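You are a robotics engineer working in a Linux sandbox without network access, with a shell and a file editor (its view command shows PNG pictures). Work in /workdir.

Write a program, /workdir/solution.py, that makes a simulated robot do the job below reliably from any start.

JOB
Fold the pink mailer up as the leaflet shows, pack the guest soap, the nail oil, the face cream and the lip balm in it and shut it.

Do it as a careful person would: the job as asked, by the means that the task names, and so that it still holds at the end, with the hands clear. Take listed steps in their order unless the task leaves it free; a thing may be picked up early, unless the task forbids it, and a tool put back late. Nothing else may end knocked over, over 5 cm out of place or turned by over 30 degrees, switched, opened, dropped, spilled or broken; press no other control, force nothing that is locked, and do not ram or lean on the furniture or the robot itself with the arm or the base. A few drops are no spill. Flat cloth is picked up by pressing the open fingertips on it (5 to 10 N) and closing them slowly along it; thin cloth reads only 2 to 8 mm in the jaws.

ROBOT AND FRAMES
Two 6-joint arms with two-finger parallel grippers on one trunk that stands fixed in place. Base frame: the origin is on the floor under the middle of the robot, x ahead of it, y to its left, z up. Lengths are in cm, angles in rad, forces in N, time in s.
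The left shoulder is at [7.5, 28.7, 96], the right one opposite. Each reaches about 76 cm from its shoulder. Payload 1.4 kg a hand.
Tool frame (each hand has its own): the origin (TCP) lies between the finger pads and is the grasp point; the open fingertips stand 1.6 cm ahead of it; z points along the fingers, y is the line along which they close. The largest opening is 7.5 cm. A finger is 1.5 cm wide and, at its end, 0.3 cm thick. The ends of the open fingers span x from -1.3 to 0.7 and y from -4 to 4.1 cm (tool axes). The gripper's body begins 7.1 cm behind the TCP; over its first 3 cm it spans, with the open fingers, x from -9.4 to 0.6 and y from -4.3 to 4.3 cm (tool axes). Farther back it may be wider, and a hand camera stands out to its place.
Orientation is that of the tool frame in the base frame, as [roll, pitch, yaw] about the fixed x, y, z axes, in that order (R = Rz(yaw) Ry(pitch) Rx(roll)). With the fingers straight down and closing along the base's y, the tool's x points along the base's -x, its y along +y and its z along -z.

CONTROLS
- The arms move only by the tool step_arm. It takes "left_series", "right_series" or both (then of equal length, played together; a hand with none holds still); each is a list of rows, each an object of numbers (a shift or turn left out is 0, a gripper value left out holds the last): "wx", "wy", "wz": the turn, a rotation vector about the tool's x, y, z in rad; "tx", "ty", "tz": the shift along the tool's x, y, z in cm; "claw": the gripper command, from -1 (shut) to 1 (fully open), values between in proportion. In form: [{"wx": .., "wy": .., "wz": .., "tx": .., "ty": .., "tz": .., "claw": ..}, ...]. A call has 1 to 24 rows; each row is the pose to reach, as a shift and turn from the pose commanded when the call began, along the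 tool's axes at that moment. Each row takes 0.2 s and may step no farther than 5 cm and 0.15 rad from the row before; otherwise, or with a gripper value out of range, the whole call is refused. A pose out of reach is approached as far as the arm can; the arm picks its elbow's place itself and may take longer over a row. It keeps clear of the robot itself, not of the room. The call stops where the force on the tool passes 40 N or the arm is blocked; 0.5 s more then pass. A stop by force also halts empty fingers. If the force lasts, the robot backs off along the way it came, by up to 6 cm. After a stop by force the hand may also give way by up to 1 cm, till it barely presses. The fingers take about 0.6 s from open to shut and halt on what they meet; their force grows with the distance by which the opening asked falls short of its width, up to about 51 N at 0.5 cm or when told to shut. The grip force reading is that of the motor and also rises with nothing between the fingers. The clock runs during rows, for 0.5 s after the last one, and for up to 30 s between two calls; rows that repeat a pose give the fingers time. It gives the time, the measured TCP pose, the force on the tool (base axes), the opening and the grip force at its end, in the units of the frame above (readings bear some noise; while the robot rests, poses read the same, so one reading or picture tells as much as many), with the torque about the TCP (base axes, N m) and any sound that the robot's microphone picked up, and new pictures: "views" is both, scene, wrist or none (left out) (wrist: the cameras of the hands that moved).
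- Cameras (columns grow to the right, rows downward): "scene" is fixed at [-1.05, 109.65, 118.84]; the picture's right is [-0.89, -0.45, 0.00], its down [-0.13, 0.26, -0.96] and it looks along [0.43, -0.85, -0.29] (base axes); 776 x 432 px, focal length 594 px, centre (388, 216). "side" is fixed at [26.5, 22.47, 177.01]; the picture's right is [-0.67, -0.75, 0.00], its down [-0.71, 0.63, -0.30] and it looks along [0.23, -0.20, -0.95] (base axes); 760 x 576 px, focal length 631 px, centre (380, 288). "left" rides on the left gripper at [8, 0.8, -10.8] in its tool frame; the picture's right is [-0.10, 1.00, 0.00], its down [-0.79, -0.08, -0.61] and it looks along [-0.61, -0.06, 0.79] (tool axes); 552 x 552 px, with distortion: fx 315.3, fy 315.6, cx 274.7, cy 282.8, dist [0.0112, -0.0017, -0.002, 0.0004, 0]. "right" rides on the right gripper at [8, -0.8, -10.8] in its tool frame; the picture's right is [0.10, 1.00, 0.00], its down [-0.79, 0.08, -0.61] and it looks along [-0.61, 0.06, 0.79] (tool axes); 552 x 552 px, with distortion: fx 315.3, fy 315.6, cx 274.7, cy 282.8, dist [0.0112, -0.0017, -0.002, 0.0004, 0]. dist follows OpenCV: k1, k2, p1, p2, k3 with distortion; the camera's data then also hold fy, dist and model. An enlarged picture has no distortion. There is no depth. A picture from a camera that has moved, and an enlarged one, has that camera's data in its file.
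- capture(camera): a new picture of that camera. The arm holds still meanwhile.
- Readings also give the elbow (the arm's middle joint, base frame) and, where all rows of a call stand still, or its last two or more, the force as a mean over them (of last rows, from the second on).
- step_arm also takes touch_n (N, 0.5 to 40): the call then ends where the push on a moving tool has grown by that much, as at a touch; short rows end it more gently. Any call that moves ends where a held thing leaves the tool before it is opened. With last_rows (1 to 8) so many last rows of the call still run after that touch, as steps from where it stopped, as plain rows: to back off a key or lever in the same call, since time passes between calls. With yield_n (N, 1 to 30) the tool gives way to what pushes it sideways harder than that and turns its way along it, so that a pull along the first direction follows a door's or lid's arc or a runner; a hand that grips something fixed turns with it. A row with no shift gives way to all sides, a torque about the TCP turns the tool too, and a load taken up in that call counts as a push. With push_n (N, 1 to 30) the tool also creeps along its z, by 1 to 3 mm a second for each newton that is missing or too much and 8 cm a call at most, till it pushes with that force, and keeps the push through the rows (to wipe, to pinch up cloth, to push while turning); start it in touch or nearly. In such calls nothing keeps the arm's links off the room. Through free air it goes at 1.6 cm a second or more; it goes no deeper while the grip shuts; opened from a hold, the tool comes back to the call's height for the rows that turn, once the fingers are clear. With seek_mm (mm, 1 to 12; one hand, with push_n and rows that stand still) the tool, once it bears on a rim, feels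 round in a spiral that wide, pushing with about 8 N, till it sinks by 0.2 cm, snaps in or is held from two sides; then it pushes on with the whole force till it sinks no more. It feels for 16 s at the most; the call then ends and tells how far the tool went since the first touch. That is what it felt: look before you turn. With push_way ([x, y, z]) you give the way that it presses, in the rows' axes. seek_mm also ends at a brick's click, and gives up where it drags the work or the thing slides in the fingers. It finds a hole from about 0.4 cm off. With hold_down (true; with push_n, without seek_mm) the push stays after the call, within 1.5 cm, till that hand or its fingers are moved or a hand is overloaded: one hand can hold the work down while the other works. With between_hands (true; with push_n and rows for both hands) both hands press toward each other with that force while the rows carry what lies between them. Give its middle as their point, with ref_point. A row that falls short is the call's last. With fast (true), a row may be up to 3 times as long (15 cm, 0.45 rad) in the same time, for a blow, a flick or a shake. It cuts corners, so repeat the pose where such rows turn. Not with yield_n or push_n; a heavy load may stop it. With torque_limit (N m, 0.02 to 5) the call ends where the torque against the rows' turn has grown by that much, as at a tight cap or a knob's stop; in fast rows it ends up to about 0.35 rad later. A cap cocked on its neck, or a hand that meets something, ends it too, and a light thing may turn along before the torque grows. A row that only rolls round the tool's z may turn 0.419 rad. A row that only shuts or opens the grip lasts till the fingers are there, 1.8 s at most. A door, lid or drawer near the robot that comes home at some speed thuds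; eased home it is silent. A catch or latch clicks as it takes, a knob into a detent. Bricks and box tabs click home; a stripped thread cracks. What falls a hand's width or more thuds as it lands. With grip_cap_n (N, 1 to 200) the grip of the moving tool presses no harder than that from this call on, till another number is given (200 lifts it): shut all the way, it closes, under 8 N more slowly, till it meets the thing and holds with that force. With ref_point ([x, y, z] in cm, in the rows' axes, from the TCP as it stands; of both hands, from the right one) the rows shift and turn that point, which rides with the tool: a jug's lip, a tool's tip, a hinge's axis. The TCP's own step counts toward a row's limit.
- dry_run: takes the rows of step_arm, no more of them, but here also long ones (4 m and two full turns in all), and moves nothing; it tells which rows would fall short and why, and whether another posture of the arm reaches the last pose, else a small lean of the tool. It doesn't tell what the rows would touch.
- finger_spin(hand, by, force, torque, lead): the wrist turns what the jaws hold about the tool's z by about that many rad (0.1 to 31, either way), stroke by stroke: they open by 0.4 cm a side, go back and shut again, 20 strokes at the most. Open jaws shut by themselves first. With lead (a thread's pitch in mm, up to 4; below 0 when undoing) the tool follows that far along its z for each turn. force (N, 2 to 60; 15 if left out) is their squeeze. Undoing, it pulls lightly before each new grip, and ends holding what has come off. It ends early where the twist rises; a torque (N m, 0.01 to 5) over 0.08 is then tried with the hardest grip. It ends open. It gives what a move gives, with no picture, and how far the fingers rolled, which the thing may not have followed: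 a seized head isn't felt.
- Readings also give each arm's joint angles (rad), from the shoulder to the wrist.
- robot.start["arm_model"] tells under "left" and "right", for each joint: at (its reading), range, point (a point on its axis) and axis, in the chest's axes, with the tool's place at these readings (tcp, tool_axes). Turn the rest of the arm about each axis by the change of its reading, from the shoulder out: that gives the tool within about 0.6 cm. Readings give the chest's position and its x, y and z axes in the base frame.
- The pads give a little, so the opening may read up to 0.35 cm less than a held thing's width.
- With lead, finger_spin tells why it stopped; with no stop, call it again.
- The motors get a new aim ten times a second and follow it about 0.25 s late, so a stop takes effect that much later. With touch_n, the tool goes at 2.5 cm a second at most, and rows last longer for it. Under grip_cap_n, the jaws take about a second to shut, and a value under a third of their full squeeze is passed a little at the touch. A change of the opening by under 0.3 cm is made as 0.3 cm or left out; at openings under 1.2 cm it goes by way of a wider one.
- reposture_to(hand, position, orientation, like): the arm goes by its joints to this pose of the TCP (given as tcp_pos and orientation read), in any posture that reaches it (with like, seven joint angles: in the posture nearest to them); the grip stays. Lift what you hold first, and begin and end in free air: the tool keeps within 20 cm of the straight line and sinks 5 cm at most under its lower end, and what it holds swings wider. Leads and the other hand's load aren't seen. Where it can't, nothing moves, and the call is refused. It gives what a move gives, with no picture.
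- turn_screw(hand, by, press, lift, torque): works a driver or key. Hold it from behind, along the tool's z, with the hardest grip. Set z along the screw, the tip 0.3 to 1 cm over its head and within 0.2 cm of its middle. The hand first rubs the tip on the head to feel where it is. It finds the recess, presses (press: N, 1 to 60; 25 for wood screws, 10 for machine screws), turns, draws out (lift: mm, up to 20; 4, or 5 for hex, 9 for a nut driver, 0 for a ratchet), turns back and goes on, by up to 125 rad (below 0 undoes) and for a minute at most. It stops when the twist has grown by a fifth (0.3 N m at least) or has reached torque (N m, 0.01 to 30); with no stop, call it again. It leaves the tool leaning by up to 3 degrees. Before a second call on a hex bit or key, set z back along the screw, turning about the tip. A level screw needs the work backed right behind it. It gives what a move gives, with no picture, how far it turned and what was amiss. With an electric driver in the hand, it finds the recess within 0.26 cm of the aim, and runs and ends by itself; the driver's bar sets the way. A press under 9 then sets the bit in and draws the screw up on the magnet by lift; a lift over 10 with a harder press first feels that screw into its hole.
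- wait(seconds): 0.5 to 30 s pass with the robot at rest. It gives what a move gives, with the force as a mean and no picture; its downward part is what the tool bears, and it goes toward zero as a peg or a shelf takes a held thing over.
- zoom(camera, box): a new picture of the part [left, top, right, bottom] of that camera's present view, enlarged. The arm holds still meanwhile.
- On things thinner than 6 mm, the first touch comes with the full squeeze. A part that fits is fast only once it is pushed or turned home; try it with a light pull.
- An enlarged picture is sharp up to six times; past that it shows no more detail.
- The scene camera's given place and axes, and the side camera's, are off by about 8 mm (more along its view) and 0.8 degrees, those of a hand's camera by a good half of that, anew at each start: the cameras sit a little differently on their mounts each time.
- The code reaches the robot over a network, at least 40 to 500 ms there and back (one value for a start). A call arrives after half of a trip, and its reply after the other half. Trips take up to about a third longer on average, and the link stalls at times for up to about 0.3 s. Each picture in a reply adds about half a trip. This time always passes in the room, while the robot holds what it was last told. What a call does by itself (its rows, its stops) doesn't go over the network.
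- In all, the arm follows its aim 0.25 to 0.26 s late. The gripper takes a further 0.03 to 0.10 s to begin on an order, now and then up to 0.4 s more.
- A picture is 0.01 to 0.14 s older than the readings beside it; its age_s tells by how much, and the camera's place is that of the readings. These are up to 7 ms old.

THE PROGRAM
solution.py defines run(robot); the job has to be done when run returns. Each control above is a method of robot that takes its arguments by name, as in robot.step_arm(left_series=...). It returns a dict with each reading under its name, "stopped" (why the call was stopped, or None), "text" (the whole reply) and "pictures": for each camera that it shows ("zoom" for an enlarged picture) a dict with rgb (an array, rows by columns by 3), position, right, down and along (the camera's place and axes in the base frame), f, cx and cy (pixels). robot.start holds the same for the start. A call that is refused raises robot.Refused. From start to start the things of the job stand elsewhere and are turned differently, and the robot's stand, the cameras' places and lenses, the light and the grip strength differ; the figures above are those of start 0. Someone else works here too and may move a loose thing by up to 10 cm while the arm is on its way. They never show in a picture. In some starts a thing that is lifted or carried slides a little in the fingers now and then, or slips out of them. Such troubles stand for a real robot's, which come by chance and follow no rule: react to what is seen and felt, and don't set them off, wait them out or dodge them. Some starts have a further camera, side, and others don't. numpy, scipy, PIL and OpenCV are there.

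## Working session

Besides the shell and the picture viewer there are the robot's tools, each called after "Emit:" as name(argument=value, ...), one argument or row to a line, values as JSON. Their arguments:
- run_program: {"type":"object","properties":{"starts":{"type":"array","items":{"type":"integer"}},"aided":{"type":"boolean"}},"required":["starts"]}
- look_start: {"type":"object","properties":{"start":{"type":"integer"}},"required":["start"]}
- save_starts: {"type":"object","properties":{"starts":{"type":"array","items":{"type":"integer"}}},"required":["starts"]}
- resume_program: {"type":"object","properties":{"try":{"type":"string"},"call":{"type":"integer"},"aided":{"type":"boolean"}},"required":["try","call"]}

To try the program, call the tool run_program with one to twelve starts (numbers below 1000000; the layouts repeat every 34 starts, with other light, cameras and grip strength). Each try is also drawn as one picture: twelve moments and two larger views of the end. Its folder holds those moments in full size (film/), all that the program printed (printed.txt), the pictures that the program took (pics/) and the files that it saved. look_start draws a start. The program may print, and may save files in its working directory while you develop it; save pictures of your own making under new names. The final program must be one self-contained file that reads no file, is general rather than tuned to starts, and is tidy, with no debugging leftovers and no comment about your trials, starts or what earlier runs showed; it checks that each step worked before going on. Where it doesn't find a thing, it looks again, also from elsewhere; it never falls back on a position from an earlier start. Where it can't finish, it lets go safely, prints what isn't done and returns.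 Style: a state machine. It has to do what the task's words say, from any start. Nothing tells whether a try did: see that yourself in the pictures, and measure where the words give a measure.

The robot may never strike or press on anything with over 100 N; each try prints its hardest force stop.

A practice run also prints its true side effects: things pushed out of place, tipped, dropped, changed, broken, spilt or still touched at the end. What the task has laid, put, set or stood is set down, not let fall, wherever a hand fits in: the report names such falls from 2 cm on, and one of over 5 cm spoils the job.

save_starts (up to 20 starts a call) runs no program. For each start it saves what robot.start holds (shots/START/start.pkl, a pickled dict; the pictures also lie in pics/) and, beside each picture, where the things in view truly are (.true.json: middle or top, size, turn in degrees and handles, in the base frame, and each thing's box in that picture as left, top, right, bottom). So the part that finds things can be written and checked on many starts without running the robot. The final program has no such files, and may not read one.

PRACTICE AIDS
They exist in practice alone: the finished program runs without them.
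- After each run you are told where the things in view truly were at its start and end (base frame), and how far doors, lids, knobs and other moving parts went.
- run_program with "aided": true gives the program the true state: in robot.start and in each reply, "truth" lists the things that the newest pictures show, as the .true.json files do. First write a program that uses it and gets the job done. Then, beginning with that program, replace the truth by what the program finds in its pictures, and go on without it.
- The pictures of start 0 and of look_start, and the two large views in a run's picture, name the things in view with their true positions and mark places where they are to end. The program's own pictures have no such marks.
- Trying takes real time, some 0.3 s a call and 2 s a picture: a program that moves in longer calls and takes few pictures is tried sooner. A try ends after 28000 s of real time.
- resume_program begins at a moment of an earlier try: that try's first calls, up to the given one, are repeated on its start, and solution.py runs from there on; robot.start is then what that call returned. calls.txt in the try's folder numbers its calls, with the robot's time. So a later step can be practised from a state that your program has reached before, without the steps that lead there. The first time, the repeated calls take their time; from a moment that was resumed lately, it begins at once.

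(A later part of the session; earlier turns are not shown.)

```bash
cd /workdir && ls -d tries/055* 2>/dev/null || ls
```

```text
__pycache__
dev
lb.sh
lg.sh
mk.sh
pics
rs.sh
runs
shots
solution.py
src
start0
tw.sh
```

```bash
cd /workdir && ls runs | tail -20 && for s in 7 9 10 11 14; do echo == $s; ls runs/055_start$s 2>/dev/null | head -5; done; cat dev/sum.py | head -60
```

```text
052_start18
053_start18
054_start0
054_start1
054_start15
054_start2
054_start3
054_start4
055_start10
055_start11
055_start12
055_start13
055_start14
055_start17
055_start22
055_start5
055_start6
055_start7
055_start8
055_start9
== 7
pics
printed.txt
solution.py
view001r.pkl
view004l.pkl
== 9
pics
printed.txt
solution.py
view001r.pkl
view004l.pkl
== 10
ck051.txt
ck061.txt
log.txt
look061.pkl
pics
== 11
ck052.txt
log.txt
pics
printed.txt
solution.py
== 14
ck052.txt
log.txt
pics
printed.txt
solution.py
"""python dev/sum.py RUN START [from_call [to_call]]: one line per stroke"""
import sys,re,glob
run,start=sys.argv[1:3]; lo=int(sys.argv[3]) if len(sys.argv)>3 else 0; hi=int(sys.argv[4]) if len(sys.argv)>4 else 9999
for d in sorted(glob.glob(f'/workdir/runs/{run}_start{start}')) if run[0]!='/' else [run]:
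    print('==',d.split('/')[-1]); cur=''; old={}; last=None; rep=0; oldp=None; out=[]
    L=open(d+'/log.txt').read().split('\n'); n=0
    for i,l in enumerate(L):
        if l.startswith('SURVEY'): out.append((0,l[:160]))
        elif l.startswith('-- '): cur+=re.sub(r' \d+','',l[3:]).replace('left','l').replace('right','r').replace('folding_','').replace('pressing_','').replace('raising_','').replace('rolling_side','roll')+' '
        elif l.startswith('   plan'): w=l.split(); cur+=f'[{w[1][0]}{w[2]} @{w[-1]}] '
        elif l.startswith('    carry') or l.startswith('    drag'): cur+=l.split()[0]+('' if 'False' not in ''.join(L[i+1:i+2]) else '!')+' '
        elif l.startswith('TROUBLE'): cur+='T:'+' '.join(l.split()[1:]).replace('the ','').replace(' hand has','')+'; '
        elif 'heard' in l: cur+='<'+l.split('heard:')[-1].strip()+'> '
        elif l.startswith('   [call'): cur+='{'+l[9:75].replace('approached as far as the arm can','')+'} '
        elif l.startswith('  LOOK'):
            w=l.split(); n=int(w[1]); A={k:int(v) for k,v in re.findall(r'(\w+)=(-?\d+)',l)}; p=re.search(r'\((.*?)\)',l).group(1); P=[float(x) for x in p.split()]
            E={k:int(v) for k,v in re.findall(r'(\w+)=(-?\d+)',L[i+1])}; ep=re.search(r'\((.*?)\)',L[i+1])
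            ch=' '.join(f'{k}={A.get(k,0)}' for k in {**old,**A} if abs(A.get(k,0)-old.get(k,0))>2 and (k in A or len(A)>2)); old=A
            er=' '.join(f'{k}{v:+}' for k,v in E.items() if abs(v)>4)
            if ep and max(abs(float(x))/s for x,s in zip(ep.group(1).split(),(.3,.3,1.5)))>1: er+=' '+ep.group(0)
            mv=f'({P[0]:.0f} {P[1]:.0f} {P[2]:.0f}) ' if oldp is None or max(abs(a-b)/s for a,b,s in zip(P,oldp,(1,1,4)))>1 else ''; oldp=P
            out.append((n,f'{cur}> {n} {w[3]*(w[3]!="n2")} {mv}{ch}'+(f' ERR {er}' if er else ''))); cur=''
        elif l.startswith(('  LOCATE','  TAKE','  PACKED','  RELAY')): cur+=l.split()[0].lower()+' '
        elif l.startswith('END') or 'Error' in l: out.append((9000,cur+l[:50]))
    for n,o in out:
        if not lo<=n<=hi: continue
        key=re.sub(r'[-\d.]+','',o)
        if key==last and rep>=1: rep+=1; continue
        if rep>1: print(f'   (x{rep-1} more)')
        rep=int(key==last); last=key; print(o[:230])
```

```bash
cd /workdir && wc -l src/*.py && cat src/j_job.py
```

```text
   210 src/a_base.py
   166 src/b_box.py
   354 src/c_vision.py
    74 src/c_wares.py
   122 src/d_room.py
   248 src/e_rig.py
   507 src/f_strokes.py
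   152 src/g_plan.py
   288 src/h_bench.py
   206 src/i_pack.py
   172 src/j_job.py
  2499 total


# ---------------------------------------------------------------- the job

PATIENCE = 25  # how often a state may be entered
SURVEYED = np.array([(45, 15, TABLE), (55, -15, TABLE), (66, 18, TABLE), (48, 52, TABLE), (30, 22, TABLE)])


class Survey:
    """Finds the flat blank, calibrates both arms on it and maps the table."""

    def __init__(self, rig):
        self.rig = rig
        self.calibration = Calibration({hand: arm.model for hand, arm in rig.arms.items()})
        self.views = [rig.view('right')]

    def take_view(self, hand):
        self.views.append(self.rig.view(hand))
        return self.calibration.add(self.views[-1])

    def circle_blank(self, hand, wanted):
        """Views the blank from postures that differ as much as they can."""
        arm = self.rig.arms[hand]
        middle = apply(on_table(self.calibration.places[-1]), 5 * EX[None])[0]
        postures, used = self.rig.viewpoints(hand, middle, 27, wanted=200), [arm.aim]
        while self.calibration.count(hand) < wanted:
            if len(used) > 3 * wanted:
                raise Trouble(f'the {hand} camera does not show the blank well')
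            used.append(postures[cdist(postures, used, w=[1, 1, 1, 1, 1, 0.36]).min(1).argmax()])
            self.rig.travel(hand, used[-1], WIDE, margin=3)
            self.take_view(hand)

    def carry_out(self):
        """Returns the mailer."""
        rig = self.rig
        rig.travel('right', PARKED['right'])
        self.take_view('left')
        for target in SURVEYED:
            with contextlib.suppress(Trouble):
                rig.face('left', target, 48)
                self.take_view('left')
        if not self.calibration.views:
            raise Trouble('the flat mailer is not to be seen')
        self.circle_blank('left', self.calibration.count('left') + 7)
        rig.travel('left', PARKED['left'])
        self.circle_blank('right', 8)
        rig.face('right', np.array([45, -22, TABLE]), 48)
        self.take_view('right')
        for view in self.views:
            view.pose = rig.arms[view.hand].model.camera(view.q, view.way)
        mailer = Mailer(self.calibration.places[-1])
        rig.room.survey(self.views, mailer)
        return mailer


class Job:
    """The state machine. Each state returns the next one if its work is seen to be done, and else does a piece of it."""

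    def __init__(self, robot):
        self.rig = Rig(robot)
        self.bench = self.packer = None
        self.folds, self.presses, self.clicks = (collections.Counter() for _ in range(3))

    @property
    def mailer(self):
        return self.bench.mailer

    def folded(self, name, angle, design, *details):
        """Tells whether a crease rests at an angle, and else folds it once more; each fold makes a little less do."""
        if self.mailer[name] >= angle - 3 * min(self.folds[name], 4):
            return True
        self.bench.perform(design, *details)
        self.folds[name] += 1
        return False

    def work_side(self, design, side):
        """Makes a stroke on a side and listens for its two tabs."""
        before = self.rig.clicks
        try:
            self.bench.perform(design, side)
        finally:
            self.clicks[side] += self.rig.clicks - before
        self.presses[side] = self.presses[side] + 1 if design is pressing_ridge else 0

    def survey(self):
        self.bench = Bench(self.rig, Survey(self.rig).carry_out())
        self.packer = Packer(self.bench)
        return self.break_creases

    def break_creases(self):
        if self.mailer['front'] > 22:
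            return self.raise_front
        return self.bench.perform(turning_page)

    def raise_front(self):
        return self.folded('front', 78, raising_front, 143, 20) and self.raise_back

    def raise_back(self):
        return self.folded('back', 74, raising_back, 143, 20) and self.fold_ears

    def fold_ears(self):
        return all(self.folded(name, 79, folding_ear, name, 143, 10) for name in NAMES if 'ear' in name) and self.bend_sides

    def bend_sides(self):
        return all(self.folded(f'{side} outer', 20, tilting, side, 60) for side in SIDE) and self.roll_sides

    def roll_sides(self):
        """Rolled sides are pressed till their tabs click; one that has sprung open is pressed once before it is rolled again."""
        mailer = self.mailer
        loose = sorted((side for side in SIDE if not mailer.rolled(side)), key=lambda side: (mailer.curled(side), mailer[f'{side} wing']))
        for side in sorted(SIDE, key=lambda side: self.clicks[side] + self.presses[side]):
            if side not in loose and self.presses[side] < (1 if loose or self.rig.clicks >= 4 else 3):
                return self.work_side(pressing_ridge, side)
        if len(loose) == 2:
            self.presses.clear()
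            return self.work_side(rolling_sides, loose[1])
        if loose:
            sprung = mailer.curled(loose[0]) and not self.presses[loose[0]]
            return self.work_side(pressing_ridge if sprung else rolling_side, loose[0])
        self.bench.fixed = LATCHED
        self.bench.mailer = self.bench.seen = mailer.changed(LATCHED)
        return self.pack_goods

    def pack_goods(self):
        left = [good for good in self.packer.goods if not good.packed]
        return self.packer.pack(left[0]) if left else self.fold_tuck

    def fold_tuck(self):
        return self.folded('tuck', 46, folding_tuck, 100, 8) and self.fold_wings

    def fold_wings(self):
        return all(self.folded(f'{side} wing', 89, folding_wing, side, 155, 8) for side in SIDE) and self.shut_lid

    def shut_lid(self):
        return self.clear_hands if self.mailer['lid'] > 84 else self.bench.perform(shutting)

    def clear_hands(self):
        for hand in SIDE:
            self.bench.park(hand)
        return self.finished

    def finished(self):
        print('The mailer is folded, packed and shut.')

    def give_up(self, state, trouble):
        if self.bench is not None:
            with contextlib.suppress(Trouble):
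                self.bench.back_off()
                self.clear_hands()
        undone = ['the mailer is not folded up'] * (self.bench is None or not self.bench.fixed)
        undone += [f'the {good.name} is not packed' for good in (self.packer.goods if self.packer else list_goods()) if not good.packed]
        undone += ['the hands are not parked' if state == self.clear_hands else 'the mailer is not shut']
        print(f'Stopped at {state.__name__} ({trouble}): {"; ".join(undone)}.')

    def run(self):
        state, visits, trouble = self.survey, 0, None
        while state != self.finished:
            if visits == PATIENCE:
                return self.give_up(state, trouble or 'it does not come right')
            try:
                if trouble and self.bench is not None:
                    self.bench.back_off()
                    self.bench.look()
                following, trouble = state(), None
            except (Trouble, self.rig.robot.Refused) as error:
                following, trouble = None, error
            state, visits = (following, 0) if following else (state, visits + 1)
        return self.finished()


def run(robot):
    Job(robot).run()
```

```bash
cd /workdir && for s in 7 9 10 11 14; do echo == $s; ls -la runs/055_start$s | head -14; ls runs/055_start$s/pics | wc -l;  tail -c 600 runs/055_start$s/printed.txt; done
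```

```text
== 7
total 2712
drwxr-xr-x  4 agent agent   4096 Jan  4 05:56 .
drwxr-xr-x 96 agent agent   4096 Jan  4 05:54 ..
drwxr-xr-x  2 agent agent   4096 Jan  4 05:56 .link
drwxr-xr-x  2 agent agent   4096 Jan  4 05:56 pics
-rw-r--r--  1 agent agent      0 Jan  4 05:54 printed.txt
-rw-r--r--  1 agent agent 141389 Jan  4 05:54 solution.py
-rw-r--r--  1 agent agent 131592 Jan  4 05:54 view001r.pkl
-rw-r--r--  1 agent agent 127478 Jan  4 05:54 view004l.pkl
-rw-r--r--  1 agent agent 131166 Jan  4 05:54 view007l.pkl
-rw-r--r--  1 agent agent 135018 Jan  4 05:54 view009l.pkl
-rw-r--r--  1 agent agent 143812 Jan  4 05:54 view011l.pkl
-rw-r--r--  1 agent agent 118944 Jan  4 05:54 view013l.pkl
-rw-r--r--  1 agent agent 132694 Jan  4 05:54 view015l.pkl
50
== 9
total 4192
drwxr-xr-x  4 agent agent   4096 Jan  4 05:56 .
drwxr-xr-x 96 agent agent   4096 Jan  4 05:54 ..
drwxr-xr-x  2 agent agent   4096 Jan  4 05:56 .link
drwxr-xr-x  2 agent agent   4096 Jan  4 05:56 pics
-rw-r--r--  1 agent agent      0 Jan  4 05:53 printed.txt
-rw-r--r--  1 agent agent 141389 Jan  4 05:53 solution.py
-rw-r--r--  1 agent agent 168014 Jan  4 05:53 view001r.pkl
-rw-r--r--  1 agent agent 151996 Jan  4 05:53 view004l.pkl
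-rw-r--r--  1 agent agent 159734 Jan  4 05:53 view007l.pkl
-rw-r--r--  1 agent agent 156593 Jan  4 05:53 view009l.pkl
-rw-r--r--  1 agent agent 161612 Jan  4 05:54 view011l.pkl
-rw-r--r--  1 agent agent 150531 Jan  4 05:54 view013l.pkl
-rw-r--r--  1 agent agent 158710 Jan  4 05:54 view015l.pkl
58
== 10
total 4136
drwxr-xr-x  4 agent agent   4096 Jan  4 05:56 .
drwxr-xr-x 96 agent agent   4096 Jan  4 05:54 ..
drwxr-xr-x  2 agent agent   4096 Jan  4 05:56 .link
-rw-r--r--  1 agent agent  29322 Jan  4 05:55 ck051.txt
-rw-r--r--  1 agent agent  29902 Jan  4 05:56 ck061.txt
-rw-r--r--  1 agent agent    429 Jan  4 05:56 log.txt
-rw-r--r--  1 agent agent   1154 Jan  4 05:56 look061.pkl
drwxr-xr-x  2 agent agent   4096 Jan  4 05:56 pics
-rw-r--r--  1 agent agent      0 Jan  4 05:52 printed.txt
-rw-r--r--  1 agent agent 141389 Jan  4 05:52 solution.py
-rw-r--r--  1 agent agent 159951 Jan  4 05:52 view001r.pkl
-rw-r--r--  1 agent agent 148234 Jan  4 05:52 view004l.pkl
-rw-r--r--  1 agent agent 151806 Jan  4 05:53 view007l.pkl
58
== 11
total 3084
drwxr-xr-x  4 agent agent   4096 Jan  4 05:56 .
drwxr-xr-x 96 agent agent   4096 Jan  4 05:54 ..
drwxr-xr-x  2 agent agent   4096 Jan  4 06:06 .link
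-rw-r--r--  1 agent agent  32620 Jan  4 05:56 ck052.txt
-rw-r--r--  1 agent agent    194 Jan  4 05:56 log.txt
drwxr-xr-x  2 agent agent   4096 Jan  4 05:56 pics
-rw-r--r--  1 agent agent      0 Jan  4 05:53 printed.txt
-rw-r--r--  1 agent agent 141389 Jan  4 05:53 solution.py
-rw-r--r--  1 agent agent 126517 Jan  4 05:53 view001r.pkl
-rw-r--r--  1 agent agent 134174 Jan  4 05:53 view004l.pkl
-rw-r--r--  1 agent agent 133198 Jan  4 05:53 view007l.pkl
-rw-r--r--  1 agent agent 139967 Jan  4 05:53 view009l.pkl
-rw-r--r--  1 agent agent 139662 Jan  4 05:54 view011l.pkl
52
== 14
total 3464
drwxr-xr-x  4 agent agent   4096 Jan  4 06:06 .
drwxr-xr-x 96 agent agent   4096 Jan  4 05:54 ..
drwxr-xr-x  2 agent agent   4096 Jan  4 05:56 .link
-rw-r--r--  1 agent agent  37158 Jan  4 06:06 ck052.txt
-rw-r--r--  1 agent agent    157 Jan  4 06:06 log.txt
drwxr-xr-x  2 agent agent   4096 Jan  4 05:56 pics
-rw-r--r--  1 agent agent      0 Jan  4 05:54 printed.txt
-rw-r--r--  1 agent agent 141389 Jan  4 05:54 solution.py
-rw-r--r--  1 agent agent 131048 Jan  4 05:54 view001r.pkl
-rw-r--r--  1 agent agent 154676 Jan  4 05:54 view004l.pkl
-rw-r--r--  1 agent agent 156658 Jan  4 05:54 view007l.pkl
-rw-r--r--  1 agent agent 156901 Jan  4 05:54 view009l.pkl
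-rw-r--r--  1 agent agent 164371 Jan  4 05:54 view011l.pkl
52
```

```bash
cd /workdir && for s in 5 6; do python dev/sum.py 055 $s; done
```

```text
== 055_start5
SURVEY 54 true (48.53 15.59 -52.5) (48.52 15.58 -52.6) est (47.62 15.76 -52.3) misfit 36 views 21 / 23 spots 0 edge 27.2 board [ 47. -26.  74.]
turning_page [l-0.09 @54] T:64 left missed card; > 70  (48 16 -52) 
turning_page [l-0.08 @70] > 91  front=62 back=37
front [l-0.10 @91] > 108  front=79
back carry > 119  (40 9 -37) 
[r-0.51 @119] > 137  back=79
ear l front ear [l-0.13 @137] > 152  front=73 lfe=83
ear l back ear carry > 163  (39 12 20) 
[l-1.06 @163] > 177  back=74 lbe=84
ear r front ear [r-0.42 @177] > 191  rfe=90
ear r back ear [r-0.85 @191] > 204  back=69 rbe=83
tilting l carry > 217  (38 10 -13) 
[l-0.00 @217] > 229  lo=28
tilting r [l-0.10 @229] > 241  (38 9 -16) front=70 ro=15
tilting r [l-0.08 @241] > 253  ro=29
rolls r carry > 264  (45 8 18) 
[r-1.75 @264] > 309  front=90 back=83 lbe=90 lo=90 rbe=12 ro=52 lt=93 li=86 rt=43 ri=62 ERR lt+19 rbe-71 rt+8 ri-8
ridge l [l-0.05 @309] <click, click> > 325  back=88 ro=49 rt=49 ri=57 ERR lfe-5 ri-13
ridge r [r-0.35 @325] > 340  ro=53 rt=61 lw=3 ERR rbe-73 rt+5 ri-6
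roll r [r-1.28 @340] > 359  front=91 lw=0 rbe=85 ro=90 rt=93 ri=86 ERR rbe-5 rt+21 ri-21
ridge r [r-0.06 @359] <click, click> > 374  
pack guest soap locate take packed pack nail oil locate take packed pack face cream locate carry > 421  (37 6 -8) 
pack face cream locate take packed pack lip balm locate take packed tuck carry > 465  (49 10 -3) 
[r-0.58 @465] > 481  tuck=57
wing l [l-0.99 @481] > 503  lw=89
wing r carry > 515  (34 3 6) 
[r-0.63 @515] > 536  rw=92
shutting carry > 551  (38 6 38) 
[l-0.25 @551] > 572  (37 6 41) tuck=97 rw=88 lid=82 ERR lid-9 tuck+9
shutting T:572 hands cannot get at mailer; > 576  lw=108 ERR lid-9 tuck+10 rw-5
shutting T:576 hands cannot get at mailer; > 580  rw=96 ERR lid-8 lw+19 rw+5
shutting T:580 hands cannot get at mailer; > 584  rw=104 ERR lid-8 tuck+10 rw+13
shutting T:584 hands cannot get at mailer; > 588  lw=112 ERR lid-10 tuck+10 lw+23 rw+13
shutting T:588 hands cannot get at mailer; > 592   ERR lid-10 lw+23 rw+13
shutting T:592 hands cannot get at mailer; > 596  tuck=94 lw=109 ERR lid-10 lw+21 rw+13
shutting T:596 hands cannot get at mailer; > 600  lw=106 rw=108 ERR lid-9 lw+18
shutting T:600 hands cannot get at mailer; > 604   ERR lid-10 tuck+5 rw+17
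shutting T:604 hands cannot get at mailer; > 608   ERR lid-10 lw+18 rw+17
shutting T:608 hands cannot get at mailer; > 612   ERR lid-9 tuck+5 rw+17
shutting T:612 hands cannot get at mailer; > 616   ERR lid-7 lw+16 rw+17
shutting T:616 hands cannot get at mailer; > 620  tuck=97 ERR lid-10 lw+15 rw+17
shutting T:620 hands cannot get at mailer; > 624   ERR lid-10 tuck+10 lw+14
shutting T:624 hands cannot get at mailer; > 628  lw=111 ERR lid-9 tuck+11 rw+17
shutting T:628 hands cannot get at mailer; > 632  lw=107 ERR lid-7 tuck+10 lw+18
shutting T:632 hands cannot get at mailer; > 636  lid=81 ERR lid-10 lw+18 rw+17
shutting T:636 hands cannot get at mailer; > 640   ERR lid-8 lw+16 rw+15
shutting T:640 hands cannot get at mailer; > 644  lw=110 ERR lid-7 lw+22 rw+15
shutting T:644 hands cannot get at mailer; > 648   ERR lid-9 tuck+10 rw+15
shutting T:648 hands cannot get at mailer; > 652   ERR lid-10 lw+22 rw+15
shutting T:652 hands cannot get at mailer; > 656   ERR lid-9 lw+19 rw+15
   (x1 more)
shutting T:660 hands cannot get at mailer; > 664   ERR lid-10 tuck+11 rw+15
shutting T:664 hands cannot get at mailer; END 666 2745.0 clicks 4 cpu 863 {'left': array([0.
== 055_start6
SURVEY 54 true (39.20 12.28 35.4) (39.20 12.30 35.4) est (38.83 11.70 34.7) misfit 42 views 21 / 23 spots 0 edge 23.2 board [ 49. -30.  74.]
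turning_page drag > 63  (37 7 34) 
[r-0.64 @63] T:69 right lost card; > 74  
turning_page [r-0.75 @74] T:83 right missed card; > 89  
turning_page [r-0.77 @89] T:95 right lost card; > 101  
turning_page [r-0.81 @101] T:110 right missed card; > 117  
turning_page [r-0.77 @117] T:128 right missed card; > 135  
   (x2 more)
turning_page [r-0.88 @166] > 187  front=62 back=35
front [r-0.16 @187] > 204  front=79
back [l-0.50 @204] > 222  back=79 lw=8
ear l front ear carry > 234  (34 4 -10) back=76
[l-0.72 @234] > 248  front=73 lfe=87
ear l back ear [l-0.89 @248] > 262  back=71 lbe=84
ear r front ear carry > 273  (31 4 31) 
[r-0.41 @273] > 287  rfe=90
ear r back ear [r-0.85 @287] > 301  rbe=85
tilting l carry > 312  (38 4 -2) 
[l-0.20 @312] > 324  lo=30
tilting r [r-0.06 @324] > 336  ro=29
rolls l carry > 347  (43 6 -1) 
[l-1.85 @347] > 391  front=87 back=84 lo=53 lw=6 rbe=90 ro=90 lid=-3 lt=28 li=77 rt=93 ri=86 ERR lt-7 li+7 rt+14
ridge r [r-0.05 @391] <click, click> > 406  front=91 back=88 lid=0 ERR li+5
ridge l [l-0.35 @406] > 422  lt=45 ERR lt-11 li+12
roll l [l-1.27 @422] > 441  lo=90 lt=93 li=86 ERR lbe-5 lt+19 li-19
ridge l [l-0.05 @441] <click, click> > 456  
pack guest soap locate take packed pack nail oil locate take packed pack face cream locate take packed pack lip balm locate take packed tuck carry > 530  (46 11 -1) 
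[r-0.52 @530] > 546  tuck=58
wing l [l-0.84 @546] > 567  lw=91
wing r carry > 578  (36 2 6) 
[r-0.62 @578] > 599  rw=90
shutting carry > 614  (35 2 24) 
[l-0.32 @614] > 635  tuck=110 lw=108 rw=108 lid=81 ERR lid-10 tuck+21 lw+17
shutting T:635 hands cannot get at mailer; > 639   ERR lid-11 lw+16 rw+19
shutting T:639 hands cannot get at mailer; > 643   ERR lid-10 lw+16 rw+19
shutting T:643 hands cannot get at mailer; > 647  tuck=104 lw=112 ERR lid-9 lw+21 rw+19
shutting T:647 hands cannot get at mailer; > 651  rw=104 ERR lid-9 lw+21 rw+15
shutting T:651 hands cannot get at mailer; > 655  tuck=99 rw=108 ERR lid-8 lw+21 rw+19
shutting T:655 hands cannot get at mailer; > 659  tuck=91 lw=109 ERR lid-8 lw+18 rw+18
shutting T:659 hands cannot get at mailer; > 663  tuck=87 rw=112 ERR lid-8 lw+18 rw+23
shutting T:663 hands cannot get at mailer; > 667  tuck=96 ERR lid-11 tuck+7 lw+18 rw+23
shutting T:667 hands cannot get at mailer; > 671   ERR lid-11 lw+18 rw+23
shutting T:671 hands cannot get at mailer; > 675   ERR lid-11 lw+18 rw+23
   (x2 more)
shutting T:683 hands cannot get at mailer; > 687   ERR lid-11 tuck+6 lw+17
shutting T:687 hands cannot get at mailer; > 691   ERR lid-10 lw+15 rw+23
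shutting T:691 hands cannot get at mailer; > 695   ERR lid-11 lw+15 rw+23
shutting T:695 hands cannot get at mailer; > 699  lid=84 lw=112 rw=107 ERR lid-7 lw+21 rw+18
shutting T:699 hands cannot get at mailer; > 703  rw=112 ERR lid-8 lw+20 rw+23
shutting T:703 hands cannot get at mailer; > 707   ERR lid-9 lw+19 rw+23
shutting T:707 hands cannot get at mailer; > 711  rw=109 ERR lid-9 lw+19 rw+20
shutting T:711 hands cannot get at mailer; > 715   ERR lw+18 rw+20
shutting T:715 hands cannot get at mailer; > 719   ERR lid-10 tuck+5 lw+18
shutting T:719 hands cannot get at mailer; > 723   ERR lid-10 tuck+5 rw+18
shutting T:723 hands cannot get at mailer; > 727  rw=112 ERR lid-8 lw+18 rw+23
shutting T:727 hands cannot get at mailer; END 729 2981.4 clicks 4 cpu 923 {'left': array([0.
```

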